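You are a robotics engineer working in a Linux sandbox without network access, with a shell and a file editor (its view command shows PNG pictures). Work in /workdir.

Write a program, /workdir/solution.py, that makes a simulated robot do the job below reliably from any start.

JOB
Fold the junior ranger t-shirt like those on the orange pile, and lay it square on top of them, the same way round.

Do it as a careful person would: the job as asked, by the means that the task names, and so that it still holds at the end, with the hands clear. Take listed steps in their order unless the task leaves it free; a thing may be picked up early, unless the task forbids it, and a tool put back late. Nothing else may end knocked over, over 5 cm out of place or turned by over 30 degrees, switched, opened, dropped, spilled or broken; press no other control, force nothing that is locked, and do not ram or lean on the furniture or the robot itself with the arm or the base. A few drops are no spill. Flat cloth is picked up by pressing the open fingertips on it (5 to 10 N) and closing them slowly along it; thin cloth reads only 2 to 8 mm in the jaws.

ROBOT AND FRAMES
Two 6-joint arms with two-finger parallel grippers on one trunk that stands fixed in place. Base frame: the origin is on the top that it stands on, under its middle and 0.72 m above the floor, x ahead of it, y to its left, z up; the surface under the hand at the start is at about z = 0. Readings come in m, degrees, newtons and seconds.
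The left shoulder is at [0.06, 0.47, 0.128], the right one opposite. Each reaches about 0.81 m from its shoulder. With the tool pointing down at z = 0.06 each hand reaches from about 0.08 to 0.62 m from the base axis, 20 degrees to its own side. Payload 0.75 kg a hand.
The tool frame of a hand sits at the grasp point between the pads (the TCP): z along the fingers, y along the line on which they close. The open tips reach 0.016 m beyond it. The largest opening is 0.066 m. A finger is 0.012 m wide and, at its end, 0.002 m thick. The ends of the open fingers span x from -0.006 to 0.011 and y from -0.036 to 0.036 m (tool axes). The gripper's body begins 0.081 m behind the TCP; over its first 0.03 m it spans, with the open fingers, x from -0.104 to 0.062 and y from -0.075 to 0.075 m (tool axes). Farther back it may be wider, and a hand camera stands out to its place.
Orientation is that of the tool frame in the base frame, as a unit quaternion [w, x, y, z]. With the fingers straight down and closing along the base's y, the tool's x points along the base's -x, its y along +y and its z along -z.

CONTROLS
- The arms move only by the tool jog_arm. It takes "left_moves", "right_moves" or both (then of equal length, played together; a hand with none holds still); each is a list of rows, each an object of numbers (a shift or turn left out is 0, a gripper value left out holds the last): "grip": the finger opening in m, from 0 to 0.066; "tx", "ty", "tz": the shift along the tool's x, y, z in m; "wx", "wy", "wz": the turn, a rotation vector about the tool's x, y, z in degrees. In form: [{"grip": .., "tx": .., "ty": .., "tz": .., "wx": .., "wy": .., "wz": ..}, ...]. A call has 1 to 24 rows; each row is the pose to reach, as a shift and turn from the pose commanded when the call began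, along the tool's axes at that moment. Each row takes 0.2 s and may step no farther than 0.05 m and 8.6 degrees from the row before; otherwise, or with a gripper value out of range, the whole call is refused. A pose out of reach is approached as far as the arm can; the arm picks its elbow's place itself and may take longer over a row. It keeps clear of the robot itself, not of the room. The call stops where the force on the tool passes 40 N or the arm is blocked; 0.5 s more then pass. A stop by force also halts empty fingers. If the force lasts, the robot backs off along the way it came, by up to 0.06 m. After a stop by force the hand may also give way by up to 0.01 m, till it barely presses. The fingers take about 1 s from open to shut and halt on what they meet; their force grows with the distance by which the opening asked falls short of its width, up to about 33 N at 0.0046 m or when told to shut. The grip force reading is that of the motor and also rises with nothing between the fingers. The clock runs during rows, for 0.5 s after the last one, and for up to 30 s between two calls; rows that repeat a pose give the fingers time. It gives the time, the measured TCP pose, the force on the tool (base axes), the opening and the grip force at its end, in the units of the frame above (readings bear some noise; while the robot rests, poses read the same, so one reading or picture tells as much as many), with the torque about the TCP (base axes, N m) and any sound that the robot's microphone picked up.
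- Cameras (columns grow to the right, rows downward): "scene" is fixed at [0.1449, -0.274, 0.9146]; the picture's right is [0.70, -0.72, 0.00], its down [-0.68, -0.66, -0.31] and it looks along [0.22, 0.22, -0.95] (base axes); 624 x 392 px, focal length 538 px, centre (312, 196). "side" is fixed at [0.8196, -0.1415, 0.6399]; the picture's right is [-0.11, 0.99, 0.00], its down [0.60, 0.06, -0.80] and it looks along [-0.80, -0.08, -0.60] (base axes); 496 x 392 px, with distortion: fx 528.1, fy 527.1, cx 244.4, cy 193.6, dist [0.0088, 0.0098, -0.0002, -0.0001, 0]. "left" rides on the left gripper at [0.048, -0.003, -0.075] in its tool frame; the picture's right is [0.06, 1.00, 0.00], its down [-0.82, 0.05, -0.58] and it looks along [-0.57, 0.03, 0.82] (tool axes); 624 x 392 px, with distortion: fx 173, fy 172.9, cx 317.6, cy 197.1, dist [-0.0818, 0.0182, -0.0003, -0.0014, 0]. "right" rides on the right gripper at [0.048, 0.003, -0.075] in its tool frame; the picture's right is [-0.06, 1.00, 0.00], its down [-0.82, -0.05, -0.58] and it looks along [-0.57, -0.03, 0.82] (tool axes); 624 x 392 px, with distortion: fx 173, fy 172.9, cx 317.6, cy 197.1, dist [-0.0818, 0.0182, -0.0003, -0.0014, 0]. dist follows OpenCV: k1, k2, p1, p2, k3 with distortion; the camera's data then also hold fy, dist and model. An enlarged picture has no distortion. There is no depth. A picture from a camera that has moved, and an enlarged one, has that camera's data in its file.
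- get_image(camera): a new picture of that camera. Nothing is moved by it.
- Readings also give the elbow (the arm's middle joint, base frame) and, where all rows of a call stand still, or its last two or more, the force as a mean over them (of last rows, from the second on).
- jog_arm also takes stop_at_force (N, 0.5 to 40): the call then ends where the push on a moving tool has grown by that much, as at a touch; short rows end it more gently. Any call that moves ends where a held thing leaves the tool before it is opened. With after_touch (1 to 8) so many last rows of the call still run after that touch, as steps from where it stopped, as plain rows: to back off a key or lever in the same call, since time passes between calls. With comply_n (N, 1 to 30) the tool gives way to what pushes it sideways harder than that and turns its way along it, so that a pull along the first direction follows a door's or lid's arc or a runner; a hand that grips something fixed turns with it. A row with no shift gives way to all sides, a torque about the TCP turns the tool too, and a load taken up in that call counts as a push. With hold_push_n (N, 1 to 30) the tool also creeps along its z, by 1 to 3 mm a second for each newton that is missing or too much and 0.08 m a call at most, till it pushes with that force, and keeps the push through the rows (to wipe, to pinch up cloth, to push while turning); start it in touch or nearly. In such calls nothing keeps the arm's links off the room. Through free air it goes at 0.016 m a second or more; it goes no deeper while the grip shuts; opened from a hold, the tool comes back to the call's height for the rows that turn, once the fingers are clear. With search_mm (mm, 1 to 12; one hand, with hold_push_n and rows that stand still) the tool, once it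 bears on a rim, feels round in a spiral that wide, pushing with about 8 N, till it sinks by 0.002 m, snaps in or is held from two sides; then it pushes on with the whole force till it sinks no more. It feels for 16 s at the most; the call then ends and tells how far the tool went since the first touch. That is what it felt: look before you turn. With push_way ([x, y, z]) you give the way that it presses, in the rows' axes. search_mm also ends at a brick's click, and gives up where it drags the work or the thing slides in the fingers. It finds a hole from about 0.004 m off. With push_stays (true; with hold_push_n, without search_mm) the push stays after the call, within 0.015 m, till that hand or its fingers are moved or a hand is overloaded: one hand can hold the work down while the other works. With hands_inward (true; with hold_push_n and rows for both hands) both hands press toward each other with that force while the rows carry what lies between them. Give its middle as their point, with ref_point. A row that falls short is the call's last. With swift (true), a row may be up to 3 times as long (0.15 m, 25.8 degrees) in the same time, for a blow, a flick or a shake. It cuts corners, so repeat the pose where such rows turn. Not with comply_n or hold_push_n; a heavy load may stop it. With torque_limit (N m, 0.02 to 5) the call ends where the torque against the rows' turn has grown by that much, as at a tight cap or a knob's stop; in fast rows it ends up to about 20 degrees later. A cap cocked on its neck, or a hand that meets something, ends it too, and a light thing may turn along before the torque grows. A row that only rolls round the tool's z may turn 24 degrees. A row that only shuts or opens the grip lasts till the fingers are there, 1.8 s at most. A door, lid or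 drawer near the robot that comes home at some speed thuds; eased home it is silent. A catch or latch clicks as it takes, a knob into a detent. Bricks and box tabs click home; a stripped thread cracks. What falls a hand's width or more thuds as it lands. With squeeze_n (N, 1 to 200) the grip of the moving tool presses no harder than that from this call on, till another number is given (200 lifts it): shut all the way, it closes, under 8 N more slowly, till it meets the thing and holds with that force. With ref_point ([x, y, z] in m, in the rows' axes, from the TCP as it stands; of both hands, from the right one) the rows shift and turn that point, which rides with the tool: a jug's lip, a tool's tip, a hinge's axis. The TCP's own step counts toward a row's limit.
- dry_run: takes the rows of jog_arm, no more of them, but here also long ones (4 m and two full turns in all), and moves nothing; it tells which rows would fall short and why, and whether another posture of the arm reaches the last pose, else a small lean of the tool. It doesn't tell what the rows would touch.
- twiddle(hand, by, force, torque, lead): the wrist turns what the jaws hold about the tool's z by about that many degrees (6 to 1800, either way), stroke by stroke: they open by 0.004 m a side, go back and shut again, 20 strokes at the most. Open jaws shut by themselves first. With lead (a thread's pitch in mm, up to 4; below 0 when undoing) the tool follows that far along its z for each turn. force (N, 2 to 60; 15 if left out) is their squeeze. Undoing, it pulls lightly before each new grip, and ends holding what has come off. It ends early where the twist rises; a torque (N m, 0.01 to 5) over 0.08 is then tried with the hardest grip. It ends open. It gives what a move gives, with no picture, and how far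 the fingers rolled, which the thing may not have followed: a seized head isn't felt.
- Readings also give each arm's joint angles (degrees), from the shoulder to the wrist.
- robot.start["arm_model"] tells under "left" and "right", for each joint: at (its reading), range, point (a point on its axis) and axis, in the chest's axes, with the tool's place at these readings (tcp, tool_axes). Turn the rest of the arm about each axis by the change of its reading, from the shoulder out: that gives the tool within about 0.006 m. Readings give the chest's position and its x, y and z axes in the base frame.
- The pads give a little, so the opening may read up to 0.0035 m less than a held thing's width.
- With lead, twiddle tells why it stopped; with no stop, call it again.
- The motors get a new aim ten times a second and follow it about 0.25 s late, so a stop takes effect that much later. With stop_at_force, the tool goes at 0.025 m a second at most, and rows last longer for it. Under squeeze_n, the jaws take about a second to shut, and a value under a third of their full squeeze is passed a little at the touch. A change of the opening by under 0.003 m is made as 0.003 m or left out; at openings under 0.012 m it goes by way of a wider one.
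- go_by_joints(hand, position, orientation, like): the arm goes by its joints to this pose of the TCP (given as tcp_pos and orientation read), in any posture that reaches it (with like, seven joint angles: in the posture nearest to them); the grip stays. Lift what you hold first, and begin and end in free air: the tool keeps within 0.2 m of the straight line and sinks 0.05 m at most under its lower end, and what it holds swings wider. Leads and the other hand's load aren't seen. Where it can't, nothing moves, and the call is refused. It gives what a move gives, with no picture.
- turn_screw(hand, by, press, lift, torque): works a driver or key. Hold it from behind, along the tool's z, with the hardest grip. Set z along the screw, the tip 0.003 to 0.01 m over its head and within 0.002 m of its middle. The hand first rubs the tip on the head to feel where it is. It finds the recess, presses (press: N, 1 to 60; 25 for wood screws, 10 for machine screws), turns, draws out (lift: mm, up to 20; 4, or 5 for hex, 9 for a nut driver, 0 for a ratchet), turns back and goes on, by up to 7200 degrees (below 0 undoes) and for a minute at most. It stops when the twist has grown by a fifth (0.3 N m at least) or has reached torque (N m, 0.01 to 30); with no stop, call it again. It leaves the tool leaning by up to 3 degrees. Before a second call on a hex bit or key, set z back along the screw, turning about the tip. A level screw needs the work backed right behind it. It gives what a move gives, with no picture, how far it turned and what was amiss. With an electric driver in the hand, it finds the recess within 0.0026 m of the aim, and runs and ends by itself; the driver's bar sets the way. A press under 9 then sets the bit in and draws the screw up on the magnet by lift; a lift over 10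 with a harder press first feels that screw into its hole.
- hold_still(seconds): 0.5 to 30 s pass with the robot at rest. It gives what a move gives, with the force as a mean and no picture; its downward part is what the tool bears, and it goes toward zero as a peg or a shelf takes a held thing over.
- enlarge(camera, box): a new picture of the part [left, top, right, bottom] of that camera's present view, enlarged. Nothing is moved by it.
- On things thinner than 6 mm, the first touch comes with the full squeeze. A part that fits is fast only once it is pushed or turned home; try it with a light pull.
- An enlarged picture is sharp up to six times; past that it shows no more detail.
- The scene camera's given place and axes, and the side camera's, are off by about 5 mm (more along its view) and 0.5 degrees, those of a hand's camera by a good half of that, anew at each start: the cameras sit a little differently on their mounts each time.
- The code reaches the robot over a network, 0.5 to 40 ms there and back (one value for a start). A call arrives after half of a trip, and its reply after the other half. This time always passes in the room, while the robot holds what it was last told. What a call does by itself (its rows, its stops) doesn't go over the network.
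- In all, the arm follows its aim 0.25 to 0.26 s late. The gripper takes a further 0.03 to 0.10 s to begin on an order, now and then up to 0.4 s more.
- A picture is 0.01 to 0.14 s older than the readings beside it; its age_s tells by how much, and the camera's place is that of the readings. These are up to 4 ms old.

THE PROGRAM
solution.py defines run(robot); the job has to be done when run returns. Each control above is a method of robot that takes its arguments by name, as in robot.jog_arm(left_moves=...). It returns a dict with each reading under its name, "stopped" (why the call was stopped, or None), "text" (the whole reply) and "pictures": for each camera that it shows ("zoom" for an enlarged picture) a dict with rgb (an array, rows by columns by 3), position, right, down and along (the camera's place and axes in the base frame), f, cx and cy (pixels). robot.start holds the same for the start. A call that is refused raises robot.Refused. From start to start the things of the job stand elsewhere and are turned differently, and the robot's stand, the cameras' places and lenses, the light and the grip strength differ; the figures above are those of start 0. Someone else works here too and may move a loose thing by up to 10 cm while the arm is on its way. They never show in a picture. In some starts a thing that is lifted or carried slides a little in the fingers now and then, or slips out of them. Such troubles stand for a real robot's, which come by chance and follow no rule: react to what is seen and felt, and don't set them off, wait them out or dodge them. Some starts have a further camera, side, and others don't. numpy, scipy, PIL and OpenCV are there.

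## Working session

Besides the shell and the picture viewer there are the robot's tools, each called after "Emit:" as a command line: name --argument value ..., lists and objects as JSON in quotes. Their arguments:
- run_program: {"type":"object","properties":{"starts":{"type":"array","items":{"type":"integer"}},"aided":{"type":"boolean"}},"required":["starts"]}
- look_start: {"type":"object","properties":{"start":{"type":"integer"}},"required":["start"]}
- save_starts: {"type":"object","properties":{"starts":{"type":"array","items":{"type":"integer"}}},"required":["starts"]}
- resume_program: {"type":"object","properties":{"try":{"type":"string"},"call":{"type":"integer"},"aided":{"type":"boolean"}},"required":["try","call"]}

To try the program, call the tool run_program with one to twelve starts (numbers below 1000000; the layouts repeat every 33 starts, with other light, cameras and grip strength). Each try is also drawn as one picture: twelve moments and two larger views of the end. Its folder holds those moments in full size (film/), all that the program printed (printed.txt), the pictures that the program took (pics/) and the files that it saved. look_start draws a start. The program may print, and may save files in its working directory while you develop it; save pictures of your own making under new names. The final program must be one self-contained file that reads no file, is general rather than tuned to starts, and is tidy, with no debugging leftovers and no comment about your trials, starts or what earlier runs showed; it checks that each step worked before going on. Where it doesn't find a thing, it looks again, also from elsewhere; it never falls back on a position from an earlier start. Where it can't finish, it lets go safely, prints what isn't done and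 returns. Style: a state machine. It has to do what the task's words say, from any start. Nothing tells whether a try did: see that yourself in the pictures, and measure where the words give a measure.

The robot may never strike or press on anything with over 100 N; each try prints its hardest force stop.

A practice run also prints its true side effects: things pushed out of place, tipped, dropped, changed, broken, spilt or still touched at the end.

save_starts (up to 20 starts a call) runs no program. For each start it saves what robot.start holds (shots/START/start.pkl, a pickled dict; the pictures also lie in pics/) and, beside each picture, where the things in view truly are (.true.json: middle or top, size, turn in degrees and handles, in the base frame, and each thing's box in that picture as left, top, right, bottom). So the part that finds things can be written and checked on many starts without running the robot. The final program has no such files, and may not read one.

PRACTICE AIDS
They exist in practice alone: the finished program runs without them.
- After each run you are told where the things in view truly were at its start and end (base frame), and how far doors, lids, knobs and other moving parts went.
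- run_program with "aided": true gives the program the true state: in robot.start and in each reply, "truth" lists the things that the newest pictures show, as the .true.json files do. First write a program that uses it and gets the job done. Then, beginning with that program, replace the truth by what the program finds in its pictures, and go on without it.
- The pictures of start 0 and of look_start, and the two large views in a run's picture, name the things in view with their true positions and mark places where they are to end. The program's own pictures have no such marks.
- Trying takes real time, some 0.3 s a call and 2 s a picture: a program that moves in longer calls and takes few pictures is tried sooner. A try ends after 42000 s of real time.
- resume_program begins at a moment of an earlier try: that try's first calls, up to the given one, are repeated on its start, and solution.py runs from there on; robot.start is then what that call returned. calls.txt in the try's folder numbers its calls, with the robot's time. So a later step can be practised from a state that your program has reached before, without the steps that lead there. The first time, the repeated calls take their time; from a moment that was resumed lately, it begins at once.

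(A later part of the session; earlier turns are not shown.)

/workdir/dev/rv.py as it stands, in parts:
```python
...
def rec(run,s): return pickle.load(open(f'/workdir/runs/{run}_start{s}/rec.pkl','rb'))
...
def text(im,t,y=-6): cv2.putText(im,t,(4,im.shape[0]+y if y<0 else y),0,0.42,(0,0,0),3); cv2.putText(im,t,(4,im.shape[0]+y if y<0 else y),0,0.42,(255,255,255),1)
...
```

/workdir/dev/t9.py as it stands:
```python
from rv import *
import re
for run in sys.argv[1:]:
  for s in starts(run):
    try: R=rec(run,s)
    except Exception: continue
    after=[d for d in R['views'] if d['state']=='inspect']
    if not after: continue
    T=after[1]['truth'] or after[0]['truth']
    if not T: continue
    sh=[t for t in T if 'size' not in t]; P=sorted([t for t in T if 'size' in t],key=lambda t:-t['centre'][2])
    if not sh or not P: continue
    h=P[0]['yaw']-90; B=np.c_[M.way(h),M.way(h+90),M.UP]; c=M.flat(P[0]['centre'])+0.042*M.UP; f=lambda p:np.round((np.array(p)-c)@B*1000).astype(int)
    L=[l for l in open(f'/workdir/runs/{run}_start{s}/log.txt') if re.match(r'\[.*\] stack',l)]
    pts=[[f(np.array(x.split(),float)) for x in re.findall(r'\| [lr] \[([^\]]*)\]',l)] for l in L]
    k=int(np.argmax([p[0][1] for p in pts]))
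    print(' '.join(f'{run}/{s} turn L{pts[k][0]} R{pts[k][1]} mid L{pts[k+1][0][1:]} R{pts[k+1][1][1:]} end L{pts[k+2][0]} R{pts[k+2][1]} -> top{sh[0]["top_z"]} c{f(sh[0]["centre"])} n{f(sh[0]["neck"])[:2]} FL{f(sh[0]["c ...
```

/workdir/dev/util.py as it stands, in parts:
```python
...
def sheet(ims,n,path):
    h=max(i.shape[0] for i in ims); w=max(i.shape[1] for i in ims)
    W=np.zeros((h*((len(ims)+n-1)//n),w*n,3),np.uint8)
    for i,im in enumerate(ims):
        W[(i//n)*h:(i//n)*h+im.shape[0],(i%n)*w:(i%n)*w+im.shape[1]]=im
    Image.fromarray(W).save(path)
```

Emit:
run_program --starts '[1,10,12,9,16,17,2,14,23,32,18,26]' --aided true

```text
start 1: the program ran to its end; ended at 511 s after 401 calls; force stops 0; side effects: none; picture: runs/014_start1/film.png
truly, at the start (base frame, m): orange t-shirt middle [0.264, -0.101, 0.002], its own corners (two of the hem, then the upper outer ends) [[0.525, -0.216, 0.002], [0.456, 0.11, 0.002], [0.099, 0.122, 0.003], [0.204, -0.372, 0.003]], the middle of its top edge [0.066, -0.143, 0.002], 100% lying open; folded orange t-shirt middle [0.283, 0.332, 0.031], turned 112.0 degrees; folded orange t-shirt middle [0.286, 0.329, 0.01], turned 110.0 degrees
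truly, at the end (base frame, m): orange t-shirt middle [0.295, 0.12, 0.007], its own corners (two of the hem, then the upper outer ends) [[0.482, 0.124, 0.002], [0.192, -0.032, 0.002], [0.097, 0.007, 0.001], [0.479, 0.159, 0.001]], the middle of its top edge [0.351, 0.014, 0.002], 53% lying open; folded orange t-shirt middle [0.3, 0.322, 0.031], turned 110.0 degrees; folded orange t-shirt middle [0.29, 0.32, 0.01], turned 109.0 degrees

start 10: the program ran to its end; ended at 379 s after 296 calls; force stops 12, the hardest at 61 N; side effects: ranger pile was pushed out of place; ranger pile was pushed out of place; picture: runs/014_start10/film.png
truly, at the start (base frame, m): orange t-shirt middle [0.264, -0.101, 0.002], its own corners (two of the hem, then the upper outer ends) [[0.525, -0.216, 0.002], [0.456, 0.11, 0.002], [0.099, 0.122, 0.003], [0.204, -0.372, 0.003]], the middle of its top edge [0.066, -0.143, 0.002], 100% lying open; folded orange t-shirt middle [0.271, 0.313, 0.031], turned 111.0 degrees; folded orange t-shirt middle [0.273, 0.308, 0.01], turned 108.0 degrees
truly, at the end (base frame, m): orange t-shirt middle [0.27, -0.13, 0.007], its own corners (two of the hem, then the upper outer ends) [[0.423, -0.233, 0.002], [0.111, -0.233, 0.002], [0.086, -0.124, 0.001], [0.443, -0.149, 0.001]], the middle of its top edge [0.263, -0.243, 0.006], 54% lying open; folded orange t-shirt middle [0.271, 0.515, 0.01], turned 99.0 degrees; folded orange t-shirt middle [0.283, 0.334, 0.01], turned 103.0 degrees
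FAIL take_side Trouble('the pile was not found')

start 12: the program ran to its end; ended at 507 s after 405 calls; force stops 1, the hardest at 40 N; side effects: none; picture: runs/014_start12/film.png
truly, at the start (base frame, m): orange t-shirt middle [0.264, -0.101, 0.002], its own corners (two of the hem, then the upper outer ends) [[0.525, -0.216, 0.002], [0.456, 0.11, 0.002], [0.099, 0.122, 0.003], [0.204, -0.372, 0.003]], the middle of its top edge [0.066, -0.143, 0.002], 100% lying open; folded orange t-shirt middle [0.335, 0.38, 0.031], turned 92.0 degrees; folded orange t-shirt middle [0.336, 0.377, 0.01], turned 89.0 degrees
truly, at the end (base frame, m): orange t-shirt middle [0.273, -0.125, 0.007], its own corners (two of the hem, then the upper outer ends) [[0.434, -0.234, 0.002], [0.111, -0.224, 0.002], [0.092, -0.12, 0.001], [0.48, -0.147, 0.001]], the middle of its top edge [0.267, -0.24, 0.008], 55% lying open; folded orange t-shirt middle [0.351, 0.372, 0.031], turned 89.0 degrees; folded orange t-shirt middle [0.343, 0.37, 0.01], turned 89.0 degrees

start 9: the program ran to its end; ended at 416 s after 325 calls; force stops 1, the hardest at 40 N; side effects: ranger pile was pushed out of place; ranger pile was pushed out of place; picture: runs/014_start9/film.png
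truly, at the start (base frame, m): orange t-shirt middle [0.264, -0.101, 0.002], its own corners (two of the hem, then the upper outer ends) [[0.525, -0.216, 0.002], [0.456, 0.11, 0.002], [0.099, 0.122, 0.003], [0.204, -0.372, 0.003]], the middle of its top edge [0.066, -0.143, 0.002], 100% lying open; folded orange t-shirt middle [0.361, 0.287, 0.031], turned 110.0 degrees; folded orange t-shirt middle [0.363, 0.282, 0.01], turned 107.0 degrees
truly, at the end (base frame, m): orange t-shirt middle [0.268, -0.135, 0.007], its own corners (two of the hem, then the upper outer ends) [[0.431, -0.24, 0.002], [0.105, -0.227, 0.009], [0.099, -0.135, 0.001], [0.449, -0.16, 0.001]], the middle of its top edge [0.257, -0.249, 0.004], 53% lying open; folded orange t-shirt middle [0.239, 0.326, 0.01], turned 103.0 degrees
FAIL take_side Trouble('the pile was not found')

start 16: the program ran to its end; ended at 474 s after 370 calls; force stops 1, the hardest at 42 N; side effects: none; picture: runs/014_start16/film.png
truly, at the start (base frame, m): orange t-shirt middle [0.264, -0.101, 0.002], its own corners (two of the hem, then the upper outer ends) [[0.525, -0.216, 0.002], [0.456, 0.11, 0.002], [0.099, 0.122, 0.003], [0.204, -0.372, 0.003]], the middle of its top edge [0.066, -0.143, 0.002], 100% lying open; folded orange t-shirt middle [0.338, 0.371, 0.031], turned 71.0 degrees; folded orange t-shirt middle [0.34, 0.365, 0.01], turned 68.0 degrees
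truly, at the end (base frame, m): orange t-shirt middle [0.244, 0.175, 0.008], its own corners (two of the hem, then the upper outer ends) [[0.373, 0.067, 0.002], [0.124, 0.046, 0.002], [0.034, 0.133, 0.002], [0.448, 0.137, 0.008]], the middle of its top edge [0.273, 0.072, 0.008], 50% lying open; folded orange t-shirt middle [0.349, 0.36, 0.031], turned 69.0 degrees; folded orange t-shirt middle [0.338, 0.368, 0.01], turned 70.0 degrees

start 17: the program ran to its end; ended at 199 s after 161 calls; force stops 0; side effects: ranger pile was pushed out of place; picture: runs/014_start17/film.png
truly, at the start (base frame, m): orange t-shirt middle [0.264, -0.101, 0.002], its own corners (two of the hem, then the upper outer ends) [[0.525, -0.216, 0.002], [0.456, 0.11, 0.002], [0.099, 0.122, 0.003], [0.204, -0.372, 0.003]], the middle of its top edge [0.066, -0.143, 0.002], 100% lying open; folded orange t-shirt middle [0.286, 0.334, 0.031], turned 99.0 degrees; folded orange t-shirt middle [0.287, 0.325, 0.01], turned 97.0 degrees
truly, at the end (base frame, m): orange t-shirt middle [0.274, -0.126, 0.008], its own corners (two of the hem, then the upper outer ends) [[0.43, -0.219, 0.002], [0.157, -0.205, 0.001], [0.094, -0.131, 0.001], [0.483, -0.147, 0.001]], the middle of its top edge [0.269, -0.241, 0.004], 52% lying open; folded orange t-shirt middle [0.273, 0.516, 0.01], turned 92.0 degrees; folded orange t-shirt middle [0.273, 0.33, 0.01], turned 98.0 degrees
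FAIL take_side Trouble('the pile was not found')

start 2: the program ran to its end; ended at 508 s after 400 calls; force stops 1, the hardest at 41 N; side effects: none; picture: runs/014_start2/film.png
truly, at the start (base frame, m): orange t-shirt middle [0.264, -0.101, 0.002], its own corners (two of the hem, then the upper outer ends) [[0.525, -0.216, 0.002], [0.456, 0.11, 0.002], [0.099, 0.122, 0.003], [0.204, -0.372, 0.003]], the middle of its top edge [0.066, -0.143, 0.002], 100% lying open; folded orange t-shirt middle [0.348, 0.357, 0.031], turned 79.0 degrees; folded orange t-shirt middle [0.35, 0.357, 0.01], turned 76.0 degrees
truly, at the end (base frame, m): orange t-shirt middle [0.274, -0.129, 0.007], its own corners (two of the hem, then the upper outer ends) [[0.44, -0.221, 0.002], [0.117, -0.228, 0.004], [0.091, -0.145, 0.001], [0.464, -0.142, 0.001]], the middle of its top edge [0.271, -0.245, 0.003], 54% lying open; folded orange t-shirt middle [0.352, 0.358, 0.031], turned 76.0 degrees; folded orange t-shirt middle [0.348, 0.36, 0.01], turned 75.0 degrees

start 14: the program ran to its end; ended at 512 s after 413 calls; force stops 1, the hardest at 40 N; side effects: ranger pile was pushed out of place; picture: runs/014_start14/film.png
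truly, at the start (base frame, m): orange t-shirt middle [0.264, -0.101, 0.002], its own corners (two of the hem, then the upper outer ends) [[0.525, -0.216, 0.002], [0.456, 0.11, 0.002], [0.099, 0.122, 0.003], [0.204, -0.372, 0.003]], the middle of its top edge [0.066, -0.143, 0.002], 100% lying open; folded orange t-shirt middle [0.271, 0.258, 0.031], turned 80.0 degrees; folded orange t-shirt middle [0.273, 0.259, 0.01], turned 78.0 degrees
truly, at the end (base frame, m): orange t-shirt middle [0.285, -0.11, 0.007], its own corners (two of the hem, then the upper outer ends) [[0.436, -0.222, 0.002], [0.116, -0.191, 0.002], [0.096, -0.088, 0.001], [0.457, -0.143, 0.001]], the middle of its top edge [0.271, -0.224, 0.004], 52% lying open; folded orange t-shirt middle [0.292, 0.255, 0.031], turned 163.0 degrees; folded orange t-shirt middle [0.275, 0.246, 0.01], turned 170.0 degrees

start 23: the program ran to its end; ended at 202 s after 161 calls; force stops 8, the hardest at 50 N; side effects: none; picture: runs/014_start23/film.png
truly, at the start (base frame, m): orange t-shirt middle [0.264, -0.101, 0.002], its own corners (two of the hem, then the upper outer ends) [[0.525, -0.216, 0.002], [0.456, 0.11, 0.002], [0.099, 0.122, 0.003], [0.204, -0.372, 0.003]], the middle of its top edge [0.066, -0.143, 0.002], 100% lying open; folded orange t-shirt middle [0.291, 0.358, 0.031], turned 81.0 degrees; folded orange t-shirt middle [0.292, 0.36, 0.01], turned 79.0 degrees
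truly, at the end (base frame, m): orange t-shirt middle [0.273, -0.132, 0.006], its own corners (two of the hem, then the upper outer ends) [[0.437, -0.222, 0.01], [0.113, -0.226, 0.002], [0.092, -0.136, 0.001], [0.459, -0.155, 0.001]], the middle of its top edge [0.266, -0.253, 0.002], 56% lying open; folded orange t-shirt middle [0.29, 0.358, 0.031], turned 81.0 degrees; folded orange t-shirt middle [0.291, 0.36, 0.01], turned 79.0 degrees
FAIL fetch_pile Trouble('the pile could not be brought within reach of both hands')

start 32: the program ran to its end; ended at 429 s after 340 calls; force stops 0; side effects: none; picture: runs/014_start32/film.png
truly, at the start (base frame, m): orange t-shirt middle [0.264, -0.101, 0.002], its own corners (two of the hem, then the upper outer ends) [[0.525, -0.216, 0.002], [0.456, 0.11, 0.002], [0.099, 0.122, 0.003], [0.204, -0.372, 0.003]], the middle of its top edge [0.066, -0.143, 0.002], 100% lying open; folded orange t-shirt middle [0.323, 0.246, 0.031], turned 113.0 degrees; folded orange t-shirt middle [0.325, 0.244, 0.01], turned 110.0 degrees
truly, at the end (base frame, m): orange t-shirt middle [0.27, -0.125, 0.007], its own corners (two of the hem, then the upper outer ends) [[0.439, -0.214, 0.003], [0.112, -0.216, 0.002], [0.091, -0.127, 0.001], [0.455, -0.148, 0.001]], the middle of its top edge [0.259, -0.25, 0.002], 54% lying open; folded orange t-shirt middle [0.329, 0.237, 0.031], turned 109.0 degrees; folded orange t-shirt middle [0.319, 0.235, 0.01], turned 110.0 degrees

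start 18: the program ran to its end; ended at 501 s after 388 calls; force stops 0; side effects: none; picture: runs/014_start18/film.png
truly, at the start (base frame, m): orange t-shirt middle [0.264, -0.101, 0.002], its own corners (two of the hem, then the upper outer ends) [[0.525, -0.216, 0.002], [0.456, 0.11, 0.002], [0.099, 0.122, 0.003], [0.204, -0.372, 0.003]], the middle of its top edge [0.066, -0.143, 0.002], 100% lying open; folded orange t-shirt middle [0.371, 0.34, 0.031], turned 95.0 degrees; folded orange t-shirt middle [0.371, 0.334, 0.01], turned 92.0 degrees
truly, at the end (base frame, m): orange t-shirt middle [0.275, -0.128, 0.007], its own corners (two of the hem, then the upper outer ends) [[0.434, -0.218, 0.002], [0.12, -0.228, 0.002], [0.091, -0.129, 0.001], [0.486, -0.161, 0.001]], the middle of its top edge [0.268, -0.244, 0.002], 52% lying open; folded orange t-shirt middle [0.376, 0.343, 0.031], turned 93.0 degrees; folded orange t-shirt middle [0.364, 0.341, 0.01], turned 93.0 degrees

start 26: the program ran to its end; ended at 786 s after 594 calls; force stops 23, the hardest at 58 N; side effects: ranger pile was pushed out of place; ranger tee is still touched; picture: runs/014_start26/film.png
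truly, at the start (base frame, m): orange t-shirt middle [0.264, -0.101, 0.002], its own corners (two of the hem, then the upper outer ends) [[0.525, -0.216, 0.002], [0.456, 0.11, 0.002], [0.099, 0.122, 0.003], [0.204, -0.372, 0.003]], the middle of its top edge [0.066, -0.143, 0.002], 100% lying open; folded orange t-shirt middle [0.31, 0.275, 0.031], turned 112.0 degrees; folded orange t-shirt middle [0.313, 0.272, 0.01], turned 110.0 degrees
truly, at the end (base frame, m): orange t-shirt middle [0.225, 0.008, 0.008], its own corners (two of the hem, then the upper outer ends) [[0.372, -0.093, 0.002], [0.101, -0.11, 0.002], [0.066, -0.007, 0.001], [0.394, -0.01, 0.001]], the middle of its top edge [0.207, -0.09, 0.027], 47% lying open; folded orange t-shirt middle [0.271, 0.205, 0.031], turned 4.0 degrees; folded orange t-shirt middle [0.268, 0.217, 0.01], turned 5.0 degrees
```

```bash
cd /workdir && python3 dev/t8.py 014 1 10 17 9 | sed 's/\(T[-0-9]* \)*\(T[-0-9]* \)/\2/' | cut -c1-110
```

```text
== s/014_start1 1 {'slant': 22, 'skim': 0.003}
 -90 203: 29 T24 38 33 27 25 28(7) 29 28 28(7) 27(9) | mv 144 off 44
 180  62: 13 T1 6 15 1 1 1 2 | mv 68 off 37
  90  75: 25 T0 4 19 -1 0 0 1 | mv 36 off 10
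   0  52: 22 T7 19 15 11 10 7 8 | mv 56 off 10
  90 126: 19 T0 3 15 3 1 1 2 3 | mv 107 off 9
 -90 187: 20 T13 27 22 16 15 16 16 16 17 | mv 198 off 7
 180  94: 16 T2 7 16 8 5 2 2 | mv 79 off 9
  90 102: 14 T3 11 15 6 5 0 0 6 | mv 100 off 9
   0 118: 23 T7 18 16 11 10 7 10 10 | mv 123 off 8
  90 111: 17 T0 5 17 6 0 1 1 1 | mv 86 off 8
  90  22: 21 T1 4 16 1 1 1 | mv 4 off 8
  90  19: 26 T1 4 16 2 1 1 | mv 0 off 8
  90  18: 26 T1 3 17 1 1 1 | mv 0 off 8
  90  18: 25 T1 5 15 1 1 1 | mv 0 off 8
  90  18: 27 T1 3 16 1 1 1 | mv 0 off 8
 180 124: 23 T2 4 20 2 2 2 6 6 | mv 118 off 10
 180  22: 26 T3 9 15 8 3 3 | mv 14 off 10
 -90 120: 19 T14 28 24 17 17 14 18 18 | mv 136 off 12
 180  28: 19 T1 4 16 2 1 1 | mv 10 off 12
  90 254: 22 T3 10 18 7 3 0 1 5 6 6 5 | mv 252 off 11
 -90 233: 18 T8 20 17 14 10 8 12 10 12 11 | mv 257 off 13
  90  99: 17 T3 7 21 3 4 4 4 5 | mv 105 off 12
   0  41: 17 T7 19 16 10 9 7 | mv 54 off 11
  90 133: 18 T4 9 17 4 4 5 6 7 | mv 119 off 10
== /014_start10 10 {'slant': 22, 'skim': 0.005}
 -90 191: 27 T22 36 33 27 25 25 28 27 27 | mv 1 off 194
 180  50: 18 T0 2 17 4 0 1 5 | mv 0 off 206
  90 102: 26 T3 8 21 8 6 0 5 7 | mv 84 off 199
   0  75: 22 T4 17 14 10 9 6 7 | mv 0 off 192
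  90 114: 20 T0 5 17 3 0 3 5 6 | mv 110 off 179
 180  24: 21 T0 7 13 5 0 5 | mv 0 off 187
 -90 194: 24(20) T24 38 35 29 27 29 30 29 30 28
 -90 192: 24(9)STOP61 | mv 0 off 182
 -90 195: 24(8)STOP57 | mv 0 off 182
 -90 194: 24STOP46 | mv 0 off 182
 -90 194: 24STOP48 | mv 0 off 183
 -90 194: 24STOP48 | mv 0 off 183
 -90 193: 24STOP47 | mv 0 off 183
 -90 192: 24STOP53 | mv 0 off 183
   0  77: 16 T3 17 14 9 7 7 8 | mv 1 off 187
 -90  37: 23(28) T23 38 35 29 27 27 | mv 4 off 186
 -90  40: 23STOP45 | mv 0 off 186
 -90  42: 24STOP40 | mv 0 off 186
 -90  42: 24STOP40 | mv 0 off 186
 -90  43: 23(39) T23 39 36 28 27 25 | mv 7 off 186
 -90  46: 24STOP47 | mv 1 off 186
 -90  50: 23STOP48 | mv 0 off 186
 180  72: 16 T-1 1 13 3 0 3 5 | mv 0 off 184
 -90 203: 24(17) T24 38 35 29 26 27 28 28 28 29
== /014_start17 17 {'slant': 16, 'skim': 0.005}
 -90 210: 27 T22 35 32 26 26 25 27 26 27 26 | mv 6 off 195
 180  68: 20 T3 8 13 5 3 8 8 | mv 0 off 208
  90  76: 28 T2 8 19 2 2 8 8 | mv 62 off 196
   0  68: 24 T1 12 11 8 7 6 4 | mv 1 off 190
  90 131: 18 T2 4 11 4 7 9 8 7 | mv 125 off 183
 180  18: 21 T2 6 11 5 7 8 | mv 0 off 186
 -90 207: 23 T22 33 32 28 25 27 27 26 28 27
== s/014_start9 9 {'slant': 22, 'skim': 0.01}
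 180  90: 34 T0 4 19 8 6 16 19(10) | mv 72 off 12
 180  18: 24 T0 6 14 11 9 13 | mv 19 off 13
 -90 125: 21 T19 33 34 31 29 25 30 28 | mv 1 off 115
 180  38: 20 T0 3 21 12 0 11 | mv 0 off 128
  90  93: 26 T1 8 22 11 12 1 10 | mv 6 off 41
   0 113: 23 T3 16 16 16 15 13(7) 14(8) 15(7) | mv 89 off 37
  90  81: 19 T0 7 20 2 6 15 17 | mv 36 off 4
 180  94: 24 T0 2 19 7 4 18 21(15) | mv 34 off 59
 -90 136: 19 T16 29 29 28 28 23 25 26 | mv 3 off 152
 180  48: 19 T0 3 19 10 1 13 11 | mv 0 off 177
  90  93: 26 T1 10 22 11 8 2 13 | mv 0 off 101
   0 129: 23 T3 15 15 15 15 13 13 14 | mv 47 off 72
  90  84: 14 T0 8 22 11 0 6 9 | mv 8 off 9
 180 114: 27 T0 3 20 7 3 18 21(10) 21(22) | mv 28 off 65
 -90 135: 12 T7 21 23 18 16(8) 16 17 17 | mv 161 off 61
 180  80: 21 T21 35 21 30 31 34 34 | mv 5 off 124
 180 126: 25 T0 13 16 11 7 0 6 11 | mv 250 off 116
  90 252: 28 T1 13 19 14 9 0 13 14 14 15 19STOP40 | mv 266 off 146
```

```bash
cd /workdir && python3 dev/t8.py 014 16 2 32 18 23 | sed 's/: .*T\([-0-9]*\) [-0-9]* /: T\1 /' | cut -c1-80 | awk 'NR%2{a=$0;next}{printf "%-62s %s\n",a,$0}'
```

```text
== /014_start16 16 {'slant': 16, 'skim': 0.002}                 180  38: T-2 11 0 -2 -2 | mv 49 off 4
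 -90 268: T1 8 4 1 2 3 3 5 3 4 | mv 260 off 2                   180  26: T-1 10 1 -1 -1 | mv 25 off 1
  90  91: T3 18 7 2 1 1 | mv 92 off 4                             0  56: T3 12 6 5 3STOP42 | mv 2 off 6
   0  48: T3 11 6 4 3(10) 3 | mv 44 off 11                       90 170: T0 10 1 1 2 2 3 3 | mv 158 off 6
 180  38: T-2 9 -1 -2 -2 | mv 39 off 6                          -90 258: T0 7 4 1 1 1 2 4 3 2 | mv 265 off 10
 180  22: T-2 9 2 -2 -1 | mv 10 off 9                            90  90: T4 14 7 1 1 3 | mv 91 off 9
   0 123: T3 12 5 3 3 5 3 | mv 123 off 8                         90 104: T0 12 0 0 -1 -1 -1 | mv 91 off 8
 180 110: T-3 12 -2 -3 -2 -2 -1 | mv 108 off 8                  -90 138: T19 28 21 18 21 22 21(8) | mv 67 off 66
 180  52: T-2 10 -1 -2 -1 -1 | mv 35 off 64                      90 232: T1 18 1 1 1 1 6 3 4 | mv 167 off 13
 -90 235: T0 6 4 1 1 1 2 2(9) 3(7) | mv 246 off 16               90  94: T5 19 6(7) 5(8) 5 4 | mv 88 off 15
   0  44: T4 12 6 5 3 | mv 52 off 16                             90 182: T4 11 5 5 6 6 8 6 | mv 172 off 14
== /014_start18 18 {'slant': 10, 'skim': 0.009}                 180  84: T1 10 15 10 15 17 | mv 83 off 9
 -90 207: T11 24 23 21 18 21 22(7) 22(11) 22(16) | mv 173 off 10  180  68: T1 8 14 10 12 11 | mv 75 off 10
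  90  80: T1 11 9 10 14 9 | mv 75 off 4                           0 121: T3 16 14 12 10 12 12 | mv 114 off 9
  90 148: T1 9 13 10 12 11 11 10 | mv 143 off 11                180  78: T1 10 14 10 14 16 | mv 68 off 6
 -90 217: T2 15 14 10 9 12 12 11 11 | mv 209 off 5              180  62: T1 6 13 11 14 15 | mv 55 off 4
  90  89: T1 11 10 11 14 11 | mv 97 off 4                         0 126: T3 17 12 11 11 13 12 | mv 121 off 8
  90  96: T1 10 12 9 11 10 10 | mv 93 off 10                    180  98: T1 8 14 11 15 17 16(9) | mv 74 off 2
 -90 150: T13 25 21 21 23 23 23 23(7) | mv 79 off 53            180  78: T1 9 14 10 18 20(8) | mv 52 off 53
 180  20: T1 10 14 11 11 | mv 19 off 53                          90 233: T1 10 9 11 12 11 11 10 12 | mv 193 off 6
 -90 255: T3 15 14 11 13 12 12 11 14 12 | mv 253 off 10          90  81: T1 11 10 11 14 11 | mv 90 off 10
   0 120: T3 14 14 12 12 13 11 | mv 128 off 9                    90 140: T1 5 13 11 11 13 10 | mv 138 off 12
== s/014_start2 2 {'slant': 16, 'skim': 0.008}                  180  58: T0 15 3 7 13 14 | mv 55 off 3
 -90 235: T3 14 13 10 9 12 10 10 9 | mv 239 off 2               180  40: T1 16 6 5 10 | mv 40 off 3
  90  84: T1 21 1 2 12 13 | mv 84 off 3                           0  78: T4 16 13 12 12 9 | mv 72 off 6
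  90 157: T1 13 4 8 10 10 9 8 | mv 154 off 9                    180  62: T0 15 3 3 13 14 | mv 47 off 7
 -90 228: T3 15 13 10 6 12 13 10 9 | mv 242 off 6               180  38: T1 13 3 6 12 | mv 33 off 6
  90  91: T2 16 4 1 16 17 | mv 82 off 3                           0 127: T4 14 14 12 11 11 15 | mv 122 off 6
  90 113: T0 23 1 1 9 8 9 | mv 97 off 7                         180 108: T1 13 4 6 10 10 9 | mv 106 off 5
 -90 135: T22 34 32 28 25 30 30 | mv 19 off 119                 180  44: T1 13 4 8 9 | mv 0 off 132
  90  19: T4 24 16 2 2 | mv 0 off 117                            90 245: T1 21 1 2 13 10 9 8 14 14(11) | mv 129 off 14
 -90 229: T3 15 13 9 7 12 10 11 10 | mv 244 off 8                90  91: T3 20 11 1 9 14 | mv 81 off 8
   0  62: T4 16 13 11 12 12 | mv 57 off 7                        90 161: T1 12 4 9 15 17(9) 18(21) 20STOP41 | mv 98 off 5
 180  20: T1 15 1 6 9 | mv 17 off 5                              90  55: T1 12 10 8 8 9 | mv 60 off 4
== /014_start23 23 {'slant': 10, 'skim': -0.002}                -90 235: T5 11 5(20) 5(36) 6STOP45 | mv 0 off 2
 -90 234: T5 11 5(22) 5(25) 5(25)STOP46 | mv 0 off 2            -90 234: T5 11 5(16) 5(27) 6STOP50 | mv 0 off 2
 -90 234: T5 10 5(12) 5(20) 6STOP47 | mv 0 off 2                -90 234: T5 11 5(18) 5(29) 6STOP47 | mv 0 off 2
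 -90 234: T5 10 5(14) 5(27) 6STOP48 | mv 0 off 2                -90 235: T5 11 5(20) 5(27) 6STOP49 | mv 0 off 2
 -90 234: T5 10 5(19) 5(26) 6STOP47 | mv 0 off 2               == /014_start32 32 {'slant': 10, 'skim': 0.004}
 180  92: T4 10 9 8 10 8 | mv 99 off 2                          -90  99: T18 29 21 20 21 22 23 | mv 91 off 4
  90  88: T1 7 1 3 7 7 | mv 84 off 3                              0  77: T4 15 9 7 7(9) 7 | mv 69 off 10
  90  49: T1 6 4 5 7 6 | mv 37 off 10                           180  88: T3 9 10 8 9 9 | mv 85 off 5
 -90 103: T19 30 22 20 24(7) 25 25(14) | mv 84 off 18            90  83: T4 11 0 8 12 10 | mv 64 off 13
   0 127: T4 15 8 7 7 8 8 | mv 130 off 13                        90 129: T1 5 3 6 7 5 6 | mv 109 off 12
 180 112: T3 7 9 8 10 8 8 | mv 108 off 6                        -90 138: T19 30 23 21 21 24 25 | mv 127 off 16
 180  40: T3 8 5 7 9 | mv 41 off 16                              90 238: T4 11 3 6 12 9 9 9 9 | mv 218 off 9
  90  31: T3 12 8 4 7 | mv 22 off 9                             -90 239: T6 16 11 8 9 10 10 10 10 | mv 256 off 12
  90  99: T4 11 5 5 11 11 8 | mv 94 off 13                        0  81: T4 15 9 7 7 7 | mv 83 off 12
```

```bash
cd /workdir && grep -E "PUSH|LOC|SLID" runs/014_start14/log.txt | sed -n '8,200p' | sed 's/LOC \[[0-9, ]*\]//; s/t0.042//; s/0.[0-9]s//' | awk '/PUSH/{p=$0;next}{printf "%-34s %s\n",p,$0;p=""}' | cut -c1-170; python3 dev/t8.py 014 14 12 | sed 's/: .*T\([-0-9]*\) [-0-9]* /: T\1 /' | cut -c1-80 | awk 'NR%2{a=$0;next}{printf "%-62s %s\n",a,$0}'
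```

```text
  PUSH [-90.      0.143  21.754]      c[0.284 0.116] h15.7 L0.220 W0.177  sup0.87 sh0.84  [([0.282, 0.118], 106.0), ([0.279, 0.116], 103.0)]
  PUSH [180.      0.02   -3.746]      c[0.27  0.111] h15.4 L0.220 W0.176  sup0.89 sh0.84  [([0.267, 0.112], 106.0), ([0.266, 0.111], 103.0)]
  PUSH [ 90.      0.143 -25.189]      c[0.265 0.243] h-12.7 L0.220 W0.177  sup0.87 sh0.81  [([0.264, 0.245], 77.0), ([0.263, 0.249], 78.0)]
                                   SLID True
  PUSH [-90.      0.128  24.659]      c[0.268 0.117] h13.5 L0.220 W0.177  sup0.87 sh0.83  [([0.265, 0.119], 104.0), ([0.261, 0.116], 103.0)]
                                   SLID True
  PUSH [ 90.      0.088 -13.525]      c[0.258 0.196] h-3.0 L0.220 W0.177  sup0.87 sh0.83  [([0.256, 0.198], 87.0), ([0.253, 0.2], 87.0)]
  PUSH [0.    0.129 0.   ]            c[0.378 0.175] h-4.8 L0.220 W0.177  sup0.86 sh0.82  [([0.376, 0.175], 85.0), ([0.368, 0.179], 85.0)]
  PUSH [90.     0.127 24.833]         c[0.358 0.274] h15.9 L0.220 W0.177  sup0.87 sh0.82  [([0.357, 0.275], 106.0), ([0.349, 0.269], 106.0)]
  PUSH [0.    0.019 0.   ]            c[0.373 0.275] h15.6 L0.221 W0.177  sup0.88 sh0.81  [([0.371, 0.276], 106.0), ([0.362, 0.27], 106.0)]
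  PUSH [90.     0.025  4.427]         c[0.367 0.288] h16.7 L0.221 W0.177  sup0.86 sh0.82  [([0.366, 0.29], 107.0), ([0.358, 0.284], 107.0)]
                                   SLID True
  PUSH [180.      0.102   0.   ]      c[0.294 0.263] h20.7 L0.233 W0.176  sup0.94 sh0.77  [([0.284, 0.262], 110.0), ([0.303, 0.266], 110.0)]
  PUSH [180.      0.022   0.   ]      c[0.269 0.253] h22.7 L0.237 W0.176  sup0.85 sh0.80  [([0.26, 0.251], 113.0), ([0.279, 0.257], 112.0)]
  PUSH [-90.      0.135 -10.71 ]      c[0.307 0.122] h12.6 L0.217 W0.169  sup0.62 sh0.66  [([0.304, 0.12], 102.0), ([0.282, 0.257], 115.0)]
  PUSH [180.      0.044  -0.605]      c[0.269 0.111] h12.5 L0.217 W0.171  sup0.64 sh0.77  [([0.267, 0.108], 102.0), ([0.282, 0.257], 115.0)]
                                   SLID True
  PUSH [ 90.      0.246 -27.508]      c[0.274 0.341] h-18.3 L0.219 W0.179  sup0.68 sh0.67  [([0.273, 0.341], 70.0), ([0.302, 0.338], 99.0)]
  PUSH [90.     0.023  3.317]         c[0.291 0.357] h-13.0 L0.219 W0.179  sup0.68 sh0.66  [([0.29, 0.357], 76.0), ([0.319, 0.359], 104.0)]
                                   SLID True
  PUSH [-90.      0.237  24.999]      None  [([0.274, 0.148], 87.0), ([0.298, 0.177], 110.0)]
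                                      c[0.306 0.181] h-59.5 L0.201 W0.201  sup0.47 sh0.39  [([0.274, 0.148], 87.0), ([0.298, 0.177], 110.0)]
  PUSH [-90.      0.085  71.515]      c[0.248 0.1  ] h-40.0 L0.202 W0.223  sup0.56 sh0.66  [([0.233, 0.073], 120.0), ([0.242, 0.111], 143.0)]
  PUSH [90.     0.025 52.045]         c[0.25  0.108] h-42.5 L0.207 W0.203  sup0.50 sh0.71  [([0.255, 0.097], 133.0), ([0.27, 0.152], 154.0)]
  PUSH [90.     0.018 54.453]         c[0.277 0.139] h-38.0 L0.218 W0.206  sup0.70 sh0.65  [([0.286, 0.125], 139.0), ([0.27, 0.153], 155.0)]
  PUSH [-90.      0.029  49.964]      c[0.267 0.106] h-31.0 L0.218 W0.210  sup0.59 sh0.62  [([0.275, 0.09], 145.0), ([0.253, 0.115], 160.0)]
  PUSH [90.     0.018 42.959]         c[0.278 0.133] h-26.4 L0.215 W0.209  sup0.69 sh0.79  [([0.289, 0.12], 151.0), ([0.256, 0.127], 163.0)]
  PUSH [-90.      0.023  38.434]      c[0.274 0.112] h-18.6 L0.215 W0.209  sup0.64 sh0.70  [([0.287, 0.102], 159.0), ([0.25, 0.111], 167.0)]
  PUSH [90.     0.018 30.634]         c[0.279 0.139] h-12.1 L0.213 W0.209  sup0.81 sh0.72  [([0.293, 0.131], 166.0), ([0.255, 0.128], 173.0)]
                                   SLID False
  PUSH [180.      0.028   0.   ]      c[0.266 0.142] h-12.4 L0.187 W0.208  sup0.88 sh0.72  [([0.266, 0.136], 166.0), ([0.252, 0.129], 173.0)]
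  PUSH [90.     0.114  2.614]         c[0.291 0.26 ] h-15.4 L0.187 W0.208  sup0.88 sh0.75  [([0.292, 0.255], 163.0), ([0.275, 0.246], 170.0)]
                                   SLID True
== /014_start12 12 {'slant': 22, 'skim': 0.007}                 180  32: T0 17 6 1 10 | mv 35 off 4
 -90 248: T5 17 13 10 12 12 14 13 12 12 | mv 250 off 6          180  68: T-1 17 0 0 10 11 | mv 61 off 6
  90  90: T0 21 5 8 0 4 | mv 98 off 1                             0  74: T5 18 14 13 10 12 | mv 71 off 3
  90 172: T0 17 3 1 11 13 15(14) 16(28) | mv 132 off 6           90  35: T1 10 6 6 10 | mv 26 off 9
 180  42: T-1 15 4 0 10 | mv 41 off 9                           -90 247: T5 17 14 10 11 13 12 12 12 11 | mv 254 off 7
 180  58: T-1 21 0 0 8 6 | mv 53 off 9                           90  99: T4 23 9 4 3 15 15 | mv 91 off 4
   0 128: T5 18 13 11 11 12 11 | mv 130 off 4                    90 111: T-1 13 6 0 -1 4 6 | mv 95 off 6
 180 112: T-1 19 2 0 9 10 10 | mv 107 off 6                     -90 136: T17 30 24 23 23 24 25 | mv 115 off 18
 180  50: T-1 16 3 0 8 6 | mv 42 off 20                          90 233: T4 21 3 6 11 13 15 15(13) 14(23) | mv 184 off 8
  90  51: T2 12 10 8 9 8 | mv 36 off 9                          -90 232: T4 16 14 11 10 13 11 11 12 | mv 254 off 12
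  90 103: T4 21 12 8 0 13 14 | mv 94 off 9                        0  80: T5 18 14 12 9 13 | mv 86 off 9
  90 188: T0 17 2 3 12 14 15(18) 17STOP40 | mv 116 off 7         90  76: T1 12 7 6 9 7 | mv 59 off 8
== /014_start14 14 {'slant': 16, 'skim': 0.011}                 -90 143: T6 20 19 18 18 18 18 | mv 144 off 4
 180  20: T2 15 15 13 17 | mv 14 off 1                           90 143: T1 27 14 11 2 15 18 | mv 138 off 4
 -90 128: T6 19 19 18 17 17 17 | mv 133 off 5                    90  88: T0 27 13 0 9 15 | mv 84 off 4
   0 129: T5 16 17 17 18 19(13) 18(18) | mv 117 off 9            90 127: T1 20 1 8 17 17 18(11) | mv 92 off 10
   0  19: T5 17 18 17 16 | mv 13 off 11                          90  25: T2 14 14 13 14 | mv 15 off 10
 180 102: T3 17 13 14 20 24(11) 25(22) | mv 58 off 19           180  22: T3 14 17 15 17 | mv 26 off 20
 -90 135: T22 36 34 33 31 34 32 | mv 3 off 139                  180  44: T2 16 10 13 15 | mv 0 off 150
  90 246: T2 26 14 0 11 15 12 15 15 14(8) | mv 83 off 29         90  23: T3 15 14 14 14 | mv 27 off 29
 -90 237: T11 24 24 24 26(11) 26(17) 25(23) 25(27) 25STOP40 | mv 183 off 38  -90  85: T5 16 19 16 20 20 | mv 87 off 39
  90  25: T19 31 23 30 38 | mv 50 off 57                         90  18: T2 16 7 11 16 | mv 1 off 32
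 -90  29: T5 17 18 18 16 | mv 42 off 33                          90  18: T3 23 16 13 4 | mv 12 off 34
 -90  23: T5 18 18 18 15 | mv 17 off 38                          90  18: T4 23 19 17 15 | mv 18 off 38
 180  28: T2 19 4 13 14 | mv 3 off 16                            90 114: T0 18 5 11 15 16 16(7) | mv 119 off 19
```

```bash
cd /workdir && python3 dev/t8.py 014 26 | sed 's/: .*T\([-0-9]*\) [-0-9]* /: T\1 /' | cut -c1-80 | grep -E "^ *(90|180) " | head -24 | awk 'NR%2{a=$0;next}{printf "%-62s %s\n",a,$0}'; cd dev; python3 res2.py 013 | sed 's/  */ /g'; python3 t9.py 013; grep -h -A3 "STATE stack" ../runs/013_*/log.txt | grep LOC
```

```text
 180  28: T-1 7 0 0(7) 0(7) | mv 27 off 3                       180  68: T-1 8 -1 0 0(7) 0(8) | mv 64 off 4
  90  96: T1 10 3 1 1(9) 2(10) 2(12) | mv 85 off 3               90  91: T1 11 1 1(7) 1(8) 1(9) | mv 87 off 4
  90 245: T1 10 1 1(8) 1(8) 1(10) 2(10) 2(14) 4STOP40 | mv 195 off 6  180 168: T-2 3 0 -1 -1(9) 0(12) 1(14) 1(19) | mv 160 off 11
  90  37: T5 8 5 4 4(10) | mv 34 off 13                          90  91: T4 12 4(8) 5 4(9) 4(11) | mv 88 off 12
42.0 top0.087 z0.055 open0.27 c[7 0] n[-106 -3] [82 98] [-94 95] [-94 -92] [103 -81] own [-97 -19] [-89 19] [ -9 -47] [-19 53] None
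42.1 top0.077 z0.053 open0.27 c[7 1] n[-106 -2] [80 99] [-99 91] [-95 -91] [105 -84] own [-96 -18] [-89 19] [ -9 -47] [-19 53] None
45.0 top0.095 z0.055 open0.27 c[10 1] n[-106 0] [106 78] [-98 91] [-90 -84] [ 96 -85] own [-83 -1] [-80 6] [-13 -53] [-4 42] {}
45.1 top0.081 z0.054 open0.27 c[10 1] n[-104 2] [106 78] [-98 92] [-90 -83] [ 99 -87] own [-83 -1] [-80 6] [-13 -53] [-2 40] {}
49.0 top0.096 z0.059 open0.25 c[9 1] n[-103 1] [89 78] [-98 66] [-93 -86] [105 -77] own [-91 -18] [-77 8] [ -4 -43] [-5 49] {}
49.1 top0.082 z0.056 open0.25 c[10 5] n[-101 10] [95 83] [-108 63] [-88 -83] [108 -74] own [-90 -16] [-77 9] [ -4 -43] [-5 52] {}
013/42 turn L[ 80 130 179] R[-77 112 159] mid L[ -3 107] R[-10 87] end L[ 82 -74 39] R[-75 -74 40] -> top0.087 c[ 7 0 13] n[-106 -3] FL[82 98] NL[-94 95] NR[-94 -92] FR[103 -81]
013/45 turn L[ 76 128 177] R[-75 107 161] mid L[ -6 105] R[-14 88] end L[ 78 -71 40] R[-74 -77 39] -> top0.095 c[10 1 13] n[-106 0] FL[106 78] NL[-98 91] NR[-90 -84] FR[ 96 -85]
013/49 turn L[ 85 129 179] R[-71 104 161] mid L[ -3 107] R[-16 87] end L[ 89 -73 39] R[-69 -83 40] -> top0.096 c[ 9 1 17] n[-103 1] FL[89 78] NL[-98 66] NR[-93 -86] FR[105 -77]
  LOC [24] None 0.1s [([0.257, 0.11], 104.0), ([0.256, 0.105], 103.0)]
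  LOC [24] None 0.1s [([0.263, 0.112], 103.0), ([0.261, 0.107], 102.0)]
  LOC [24] None 0.1s [([0.255, 0.118], 104.0), ([0.253, 0.114], 104.0)]
```

View /tmp/a.png

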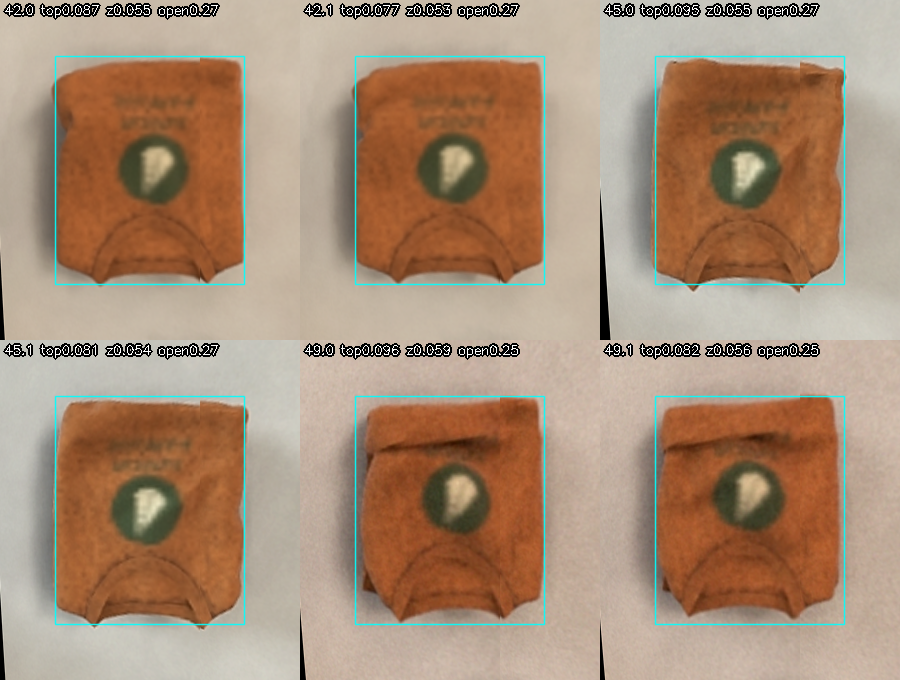

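```bash
cd /workdir/dev && python3 - <<'E'
from rv import *
ims=[]
for s in (42,45,49):
    R=rec('013',s)
    for d in R['views']:
        if d['state']=='profile':
            im=cv2.imdecode(d['rgb'],1); im=np.clip(im*(230/np.percentile(im,97)),0,255).astype(np.uint8); im=cv2.resize(im[20:220,140:500],None,fx=1.2,fy=1.2,interpolation=cv2.INTER_CUBIC); text(im,f'{s} profile',14); ims.append(im)
    d=[d for d in R['views'] if d['state']=='stack' and d['camera']=='scene'][0]
    im=cv2.imdecode(d['rgb'],1); im=cv2.resize(im,(432,240)); text(im,f'{s} hang',14); ims.append(im)
    for d in [d for d in R['views'] if d['state']=='stack' and d['camera']!='scene']+[d for d in R['views'] if d['state']=='take_side' and d['camera']=='scene'][:1]:
        im=cv2.imdecode(d['rgb'],1); im=cv2.resize(im,(432,240)); text(im,f'{s} {d["camera"]}',14); ims.append(im)
sheet(ims,3,'/tmp/a.png')
E
```

```text
(no output)
```

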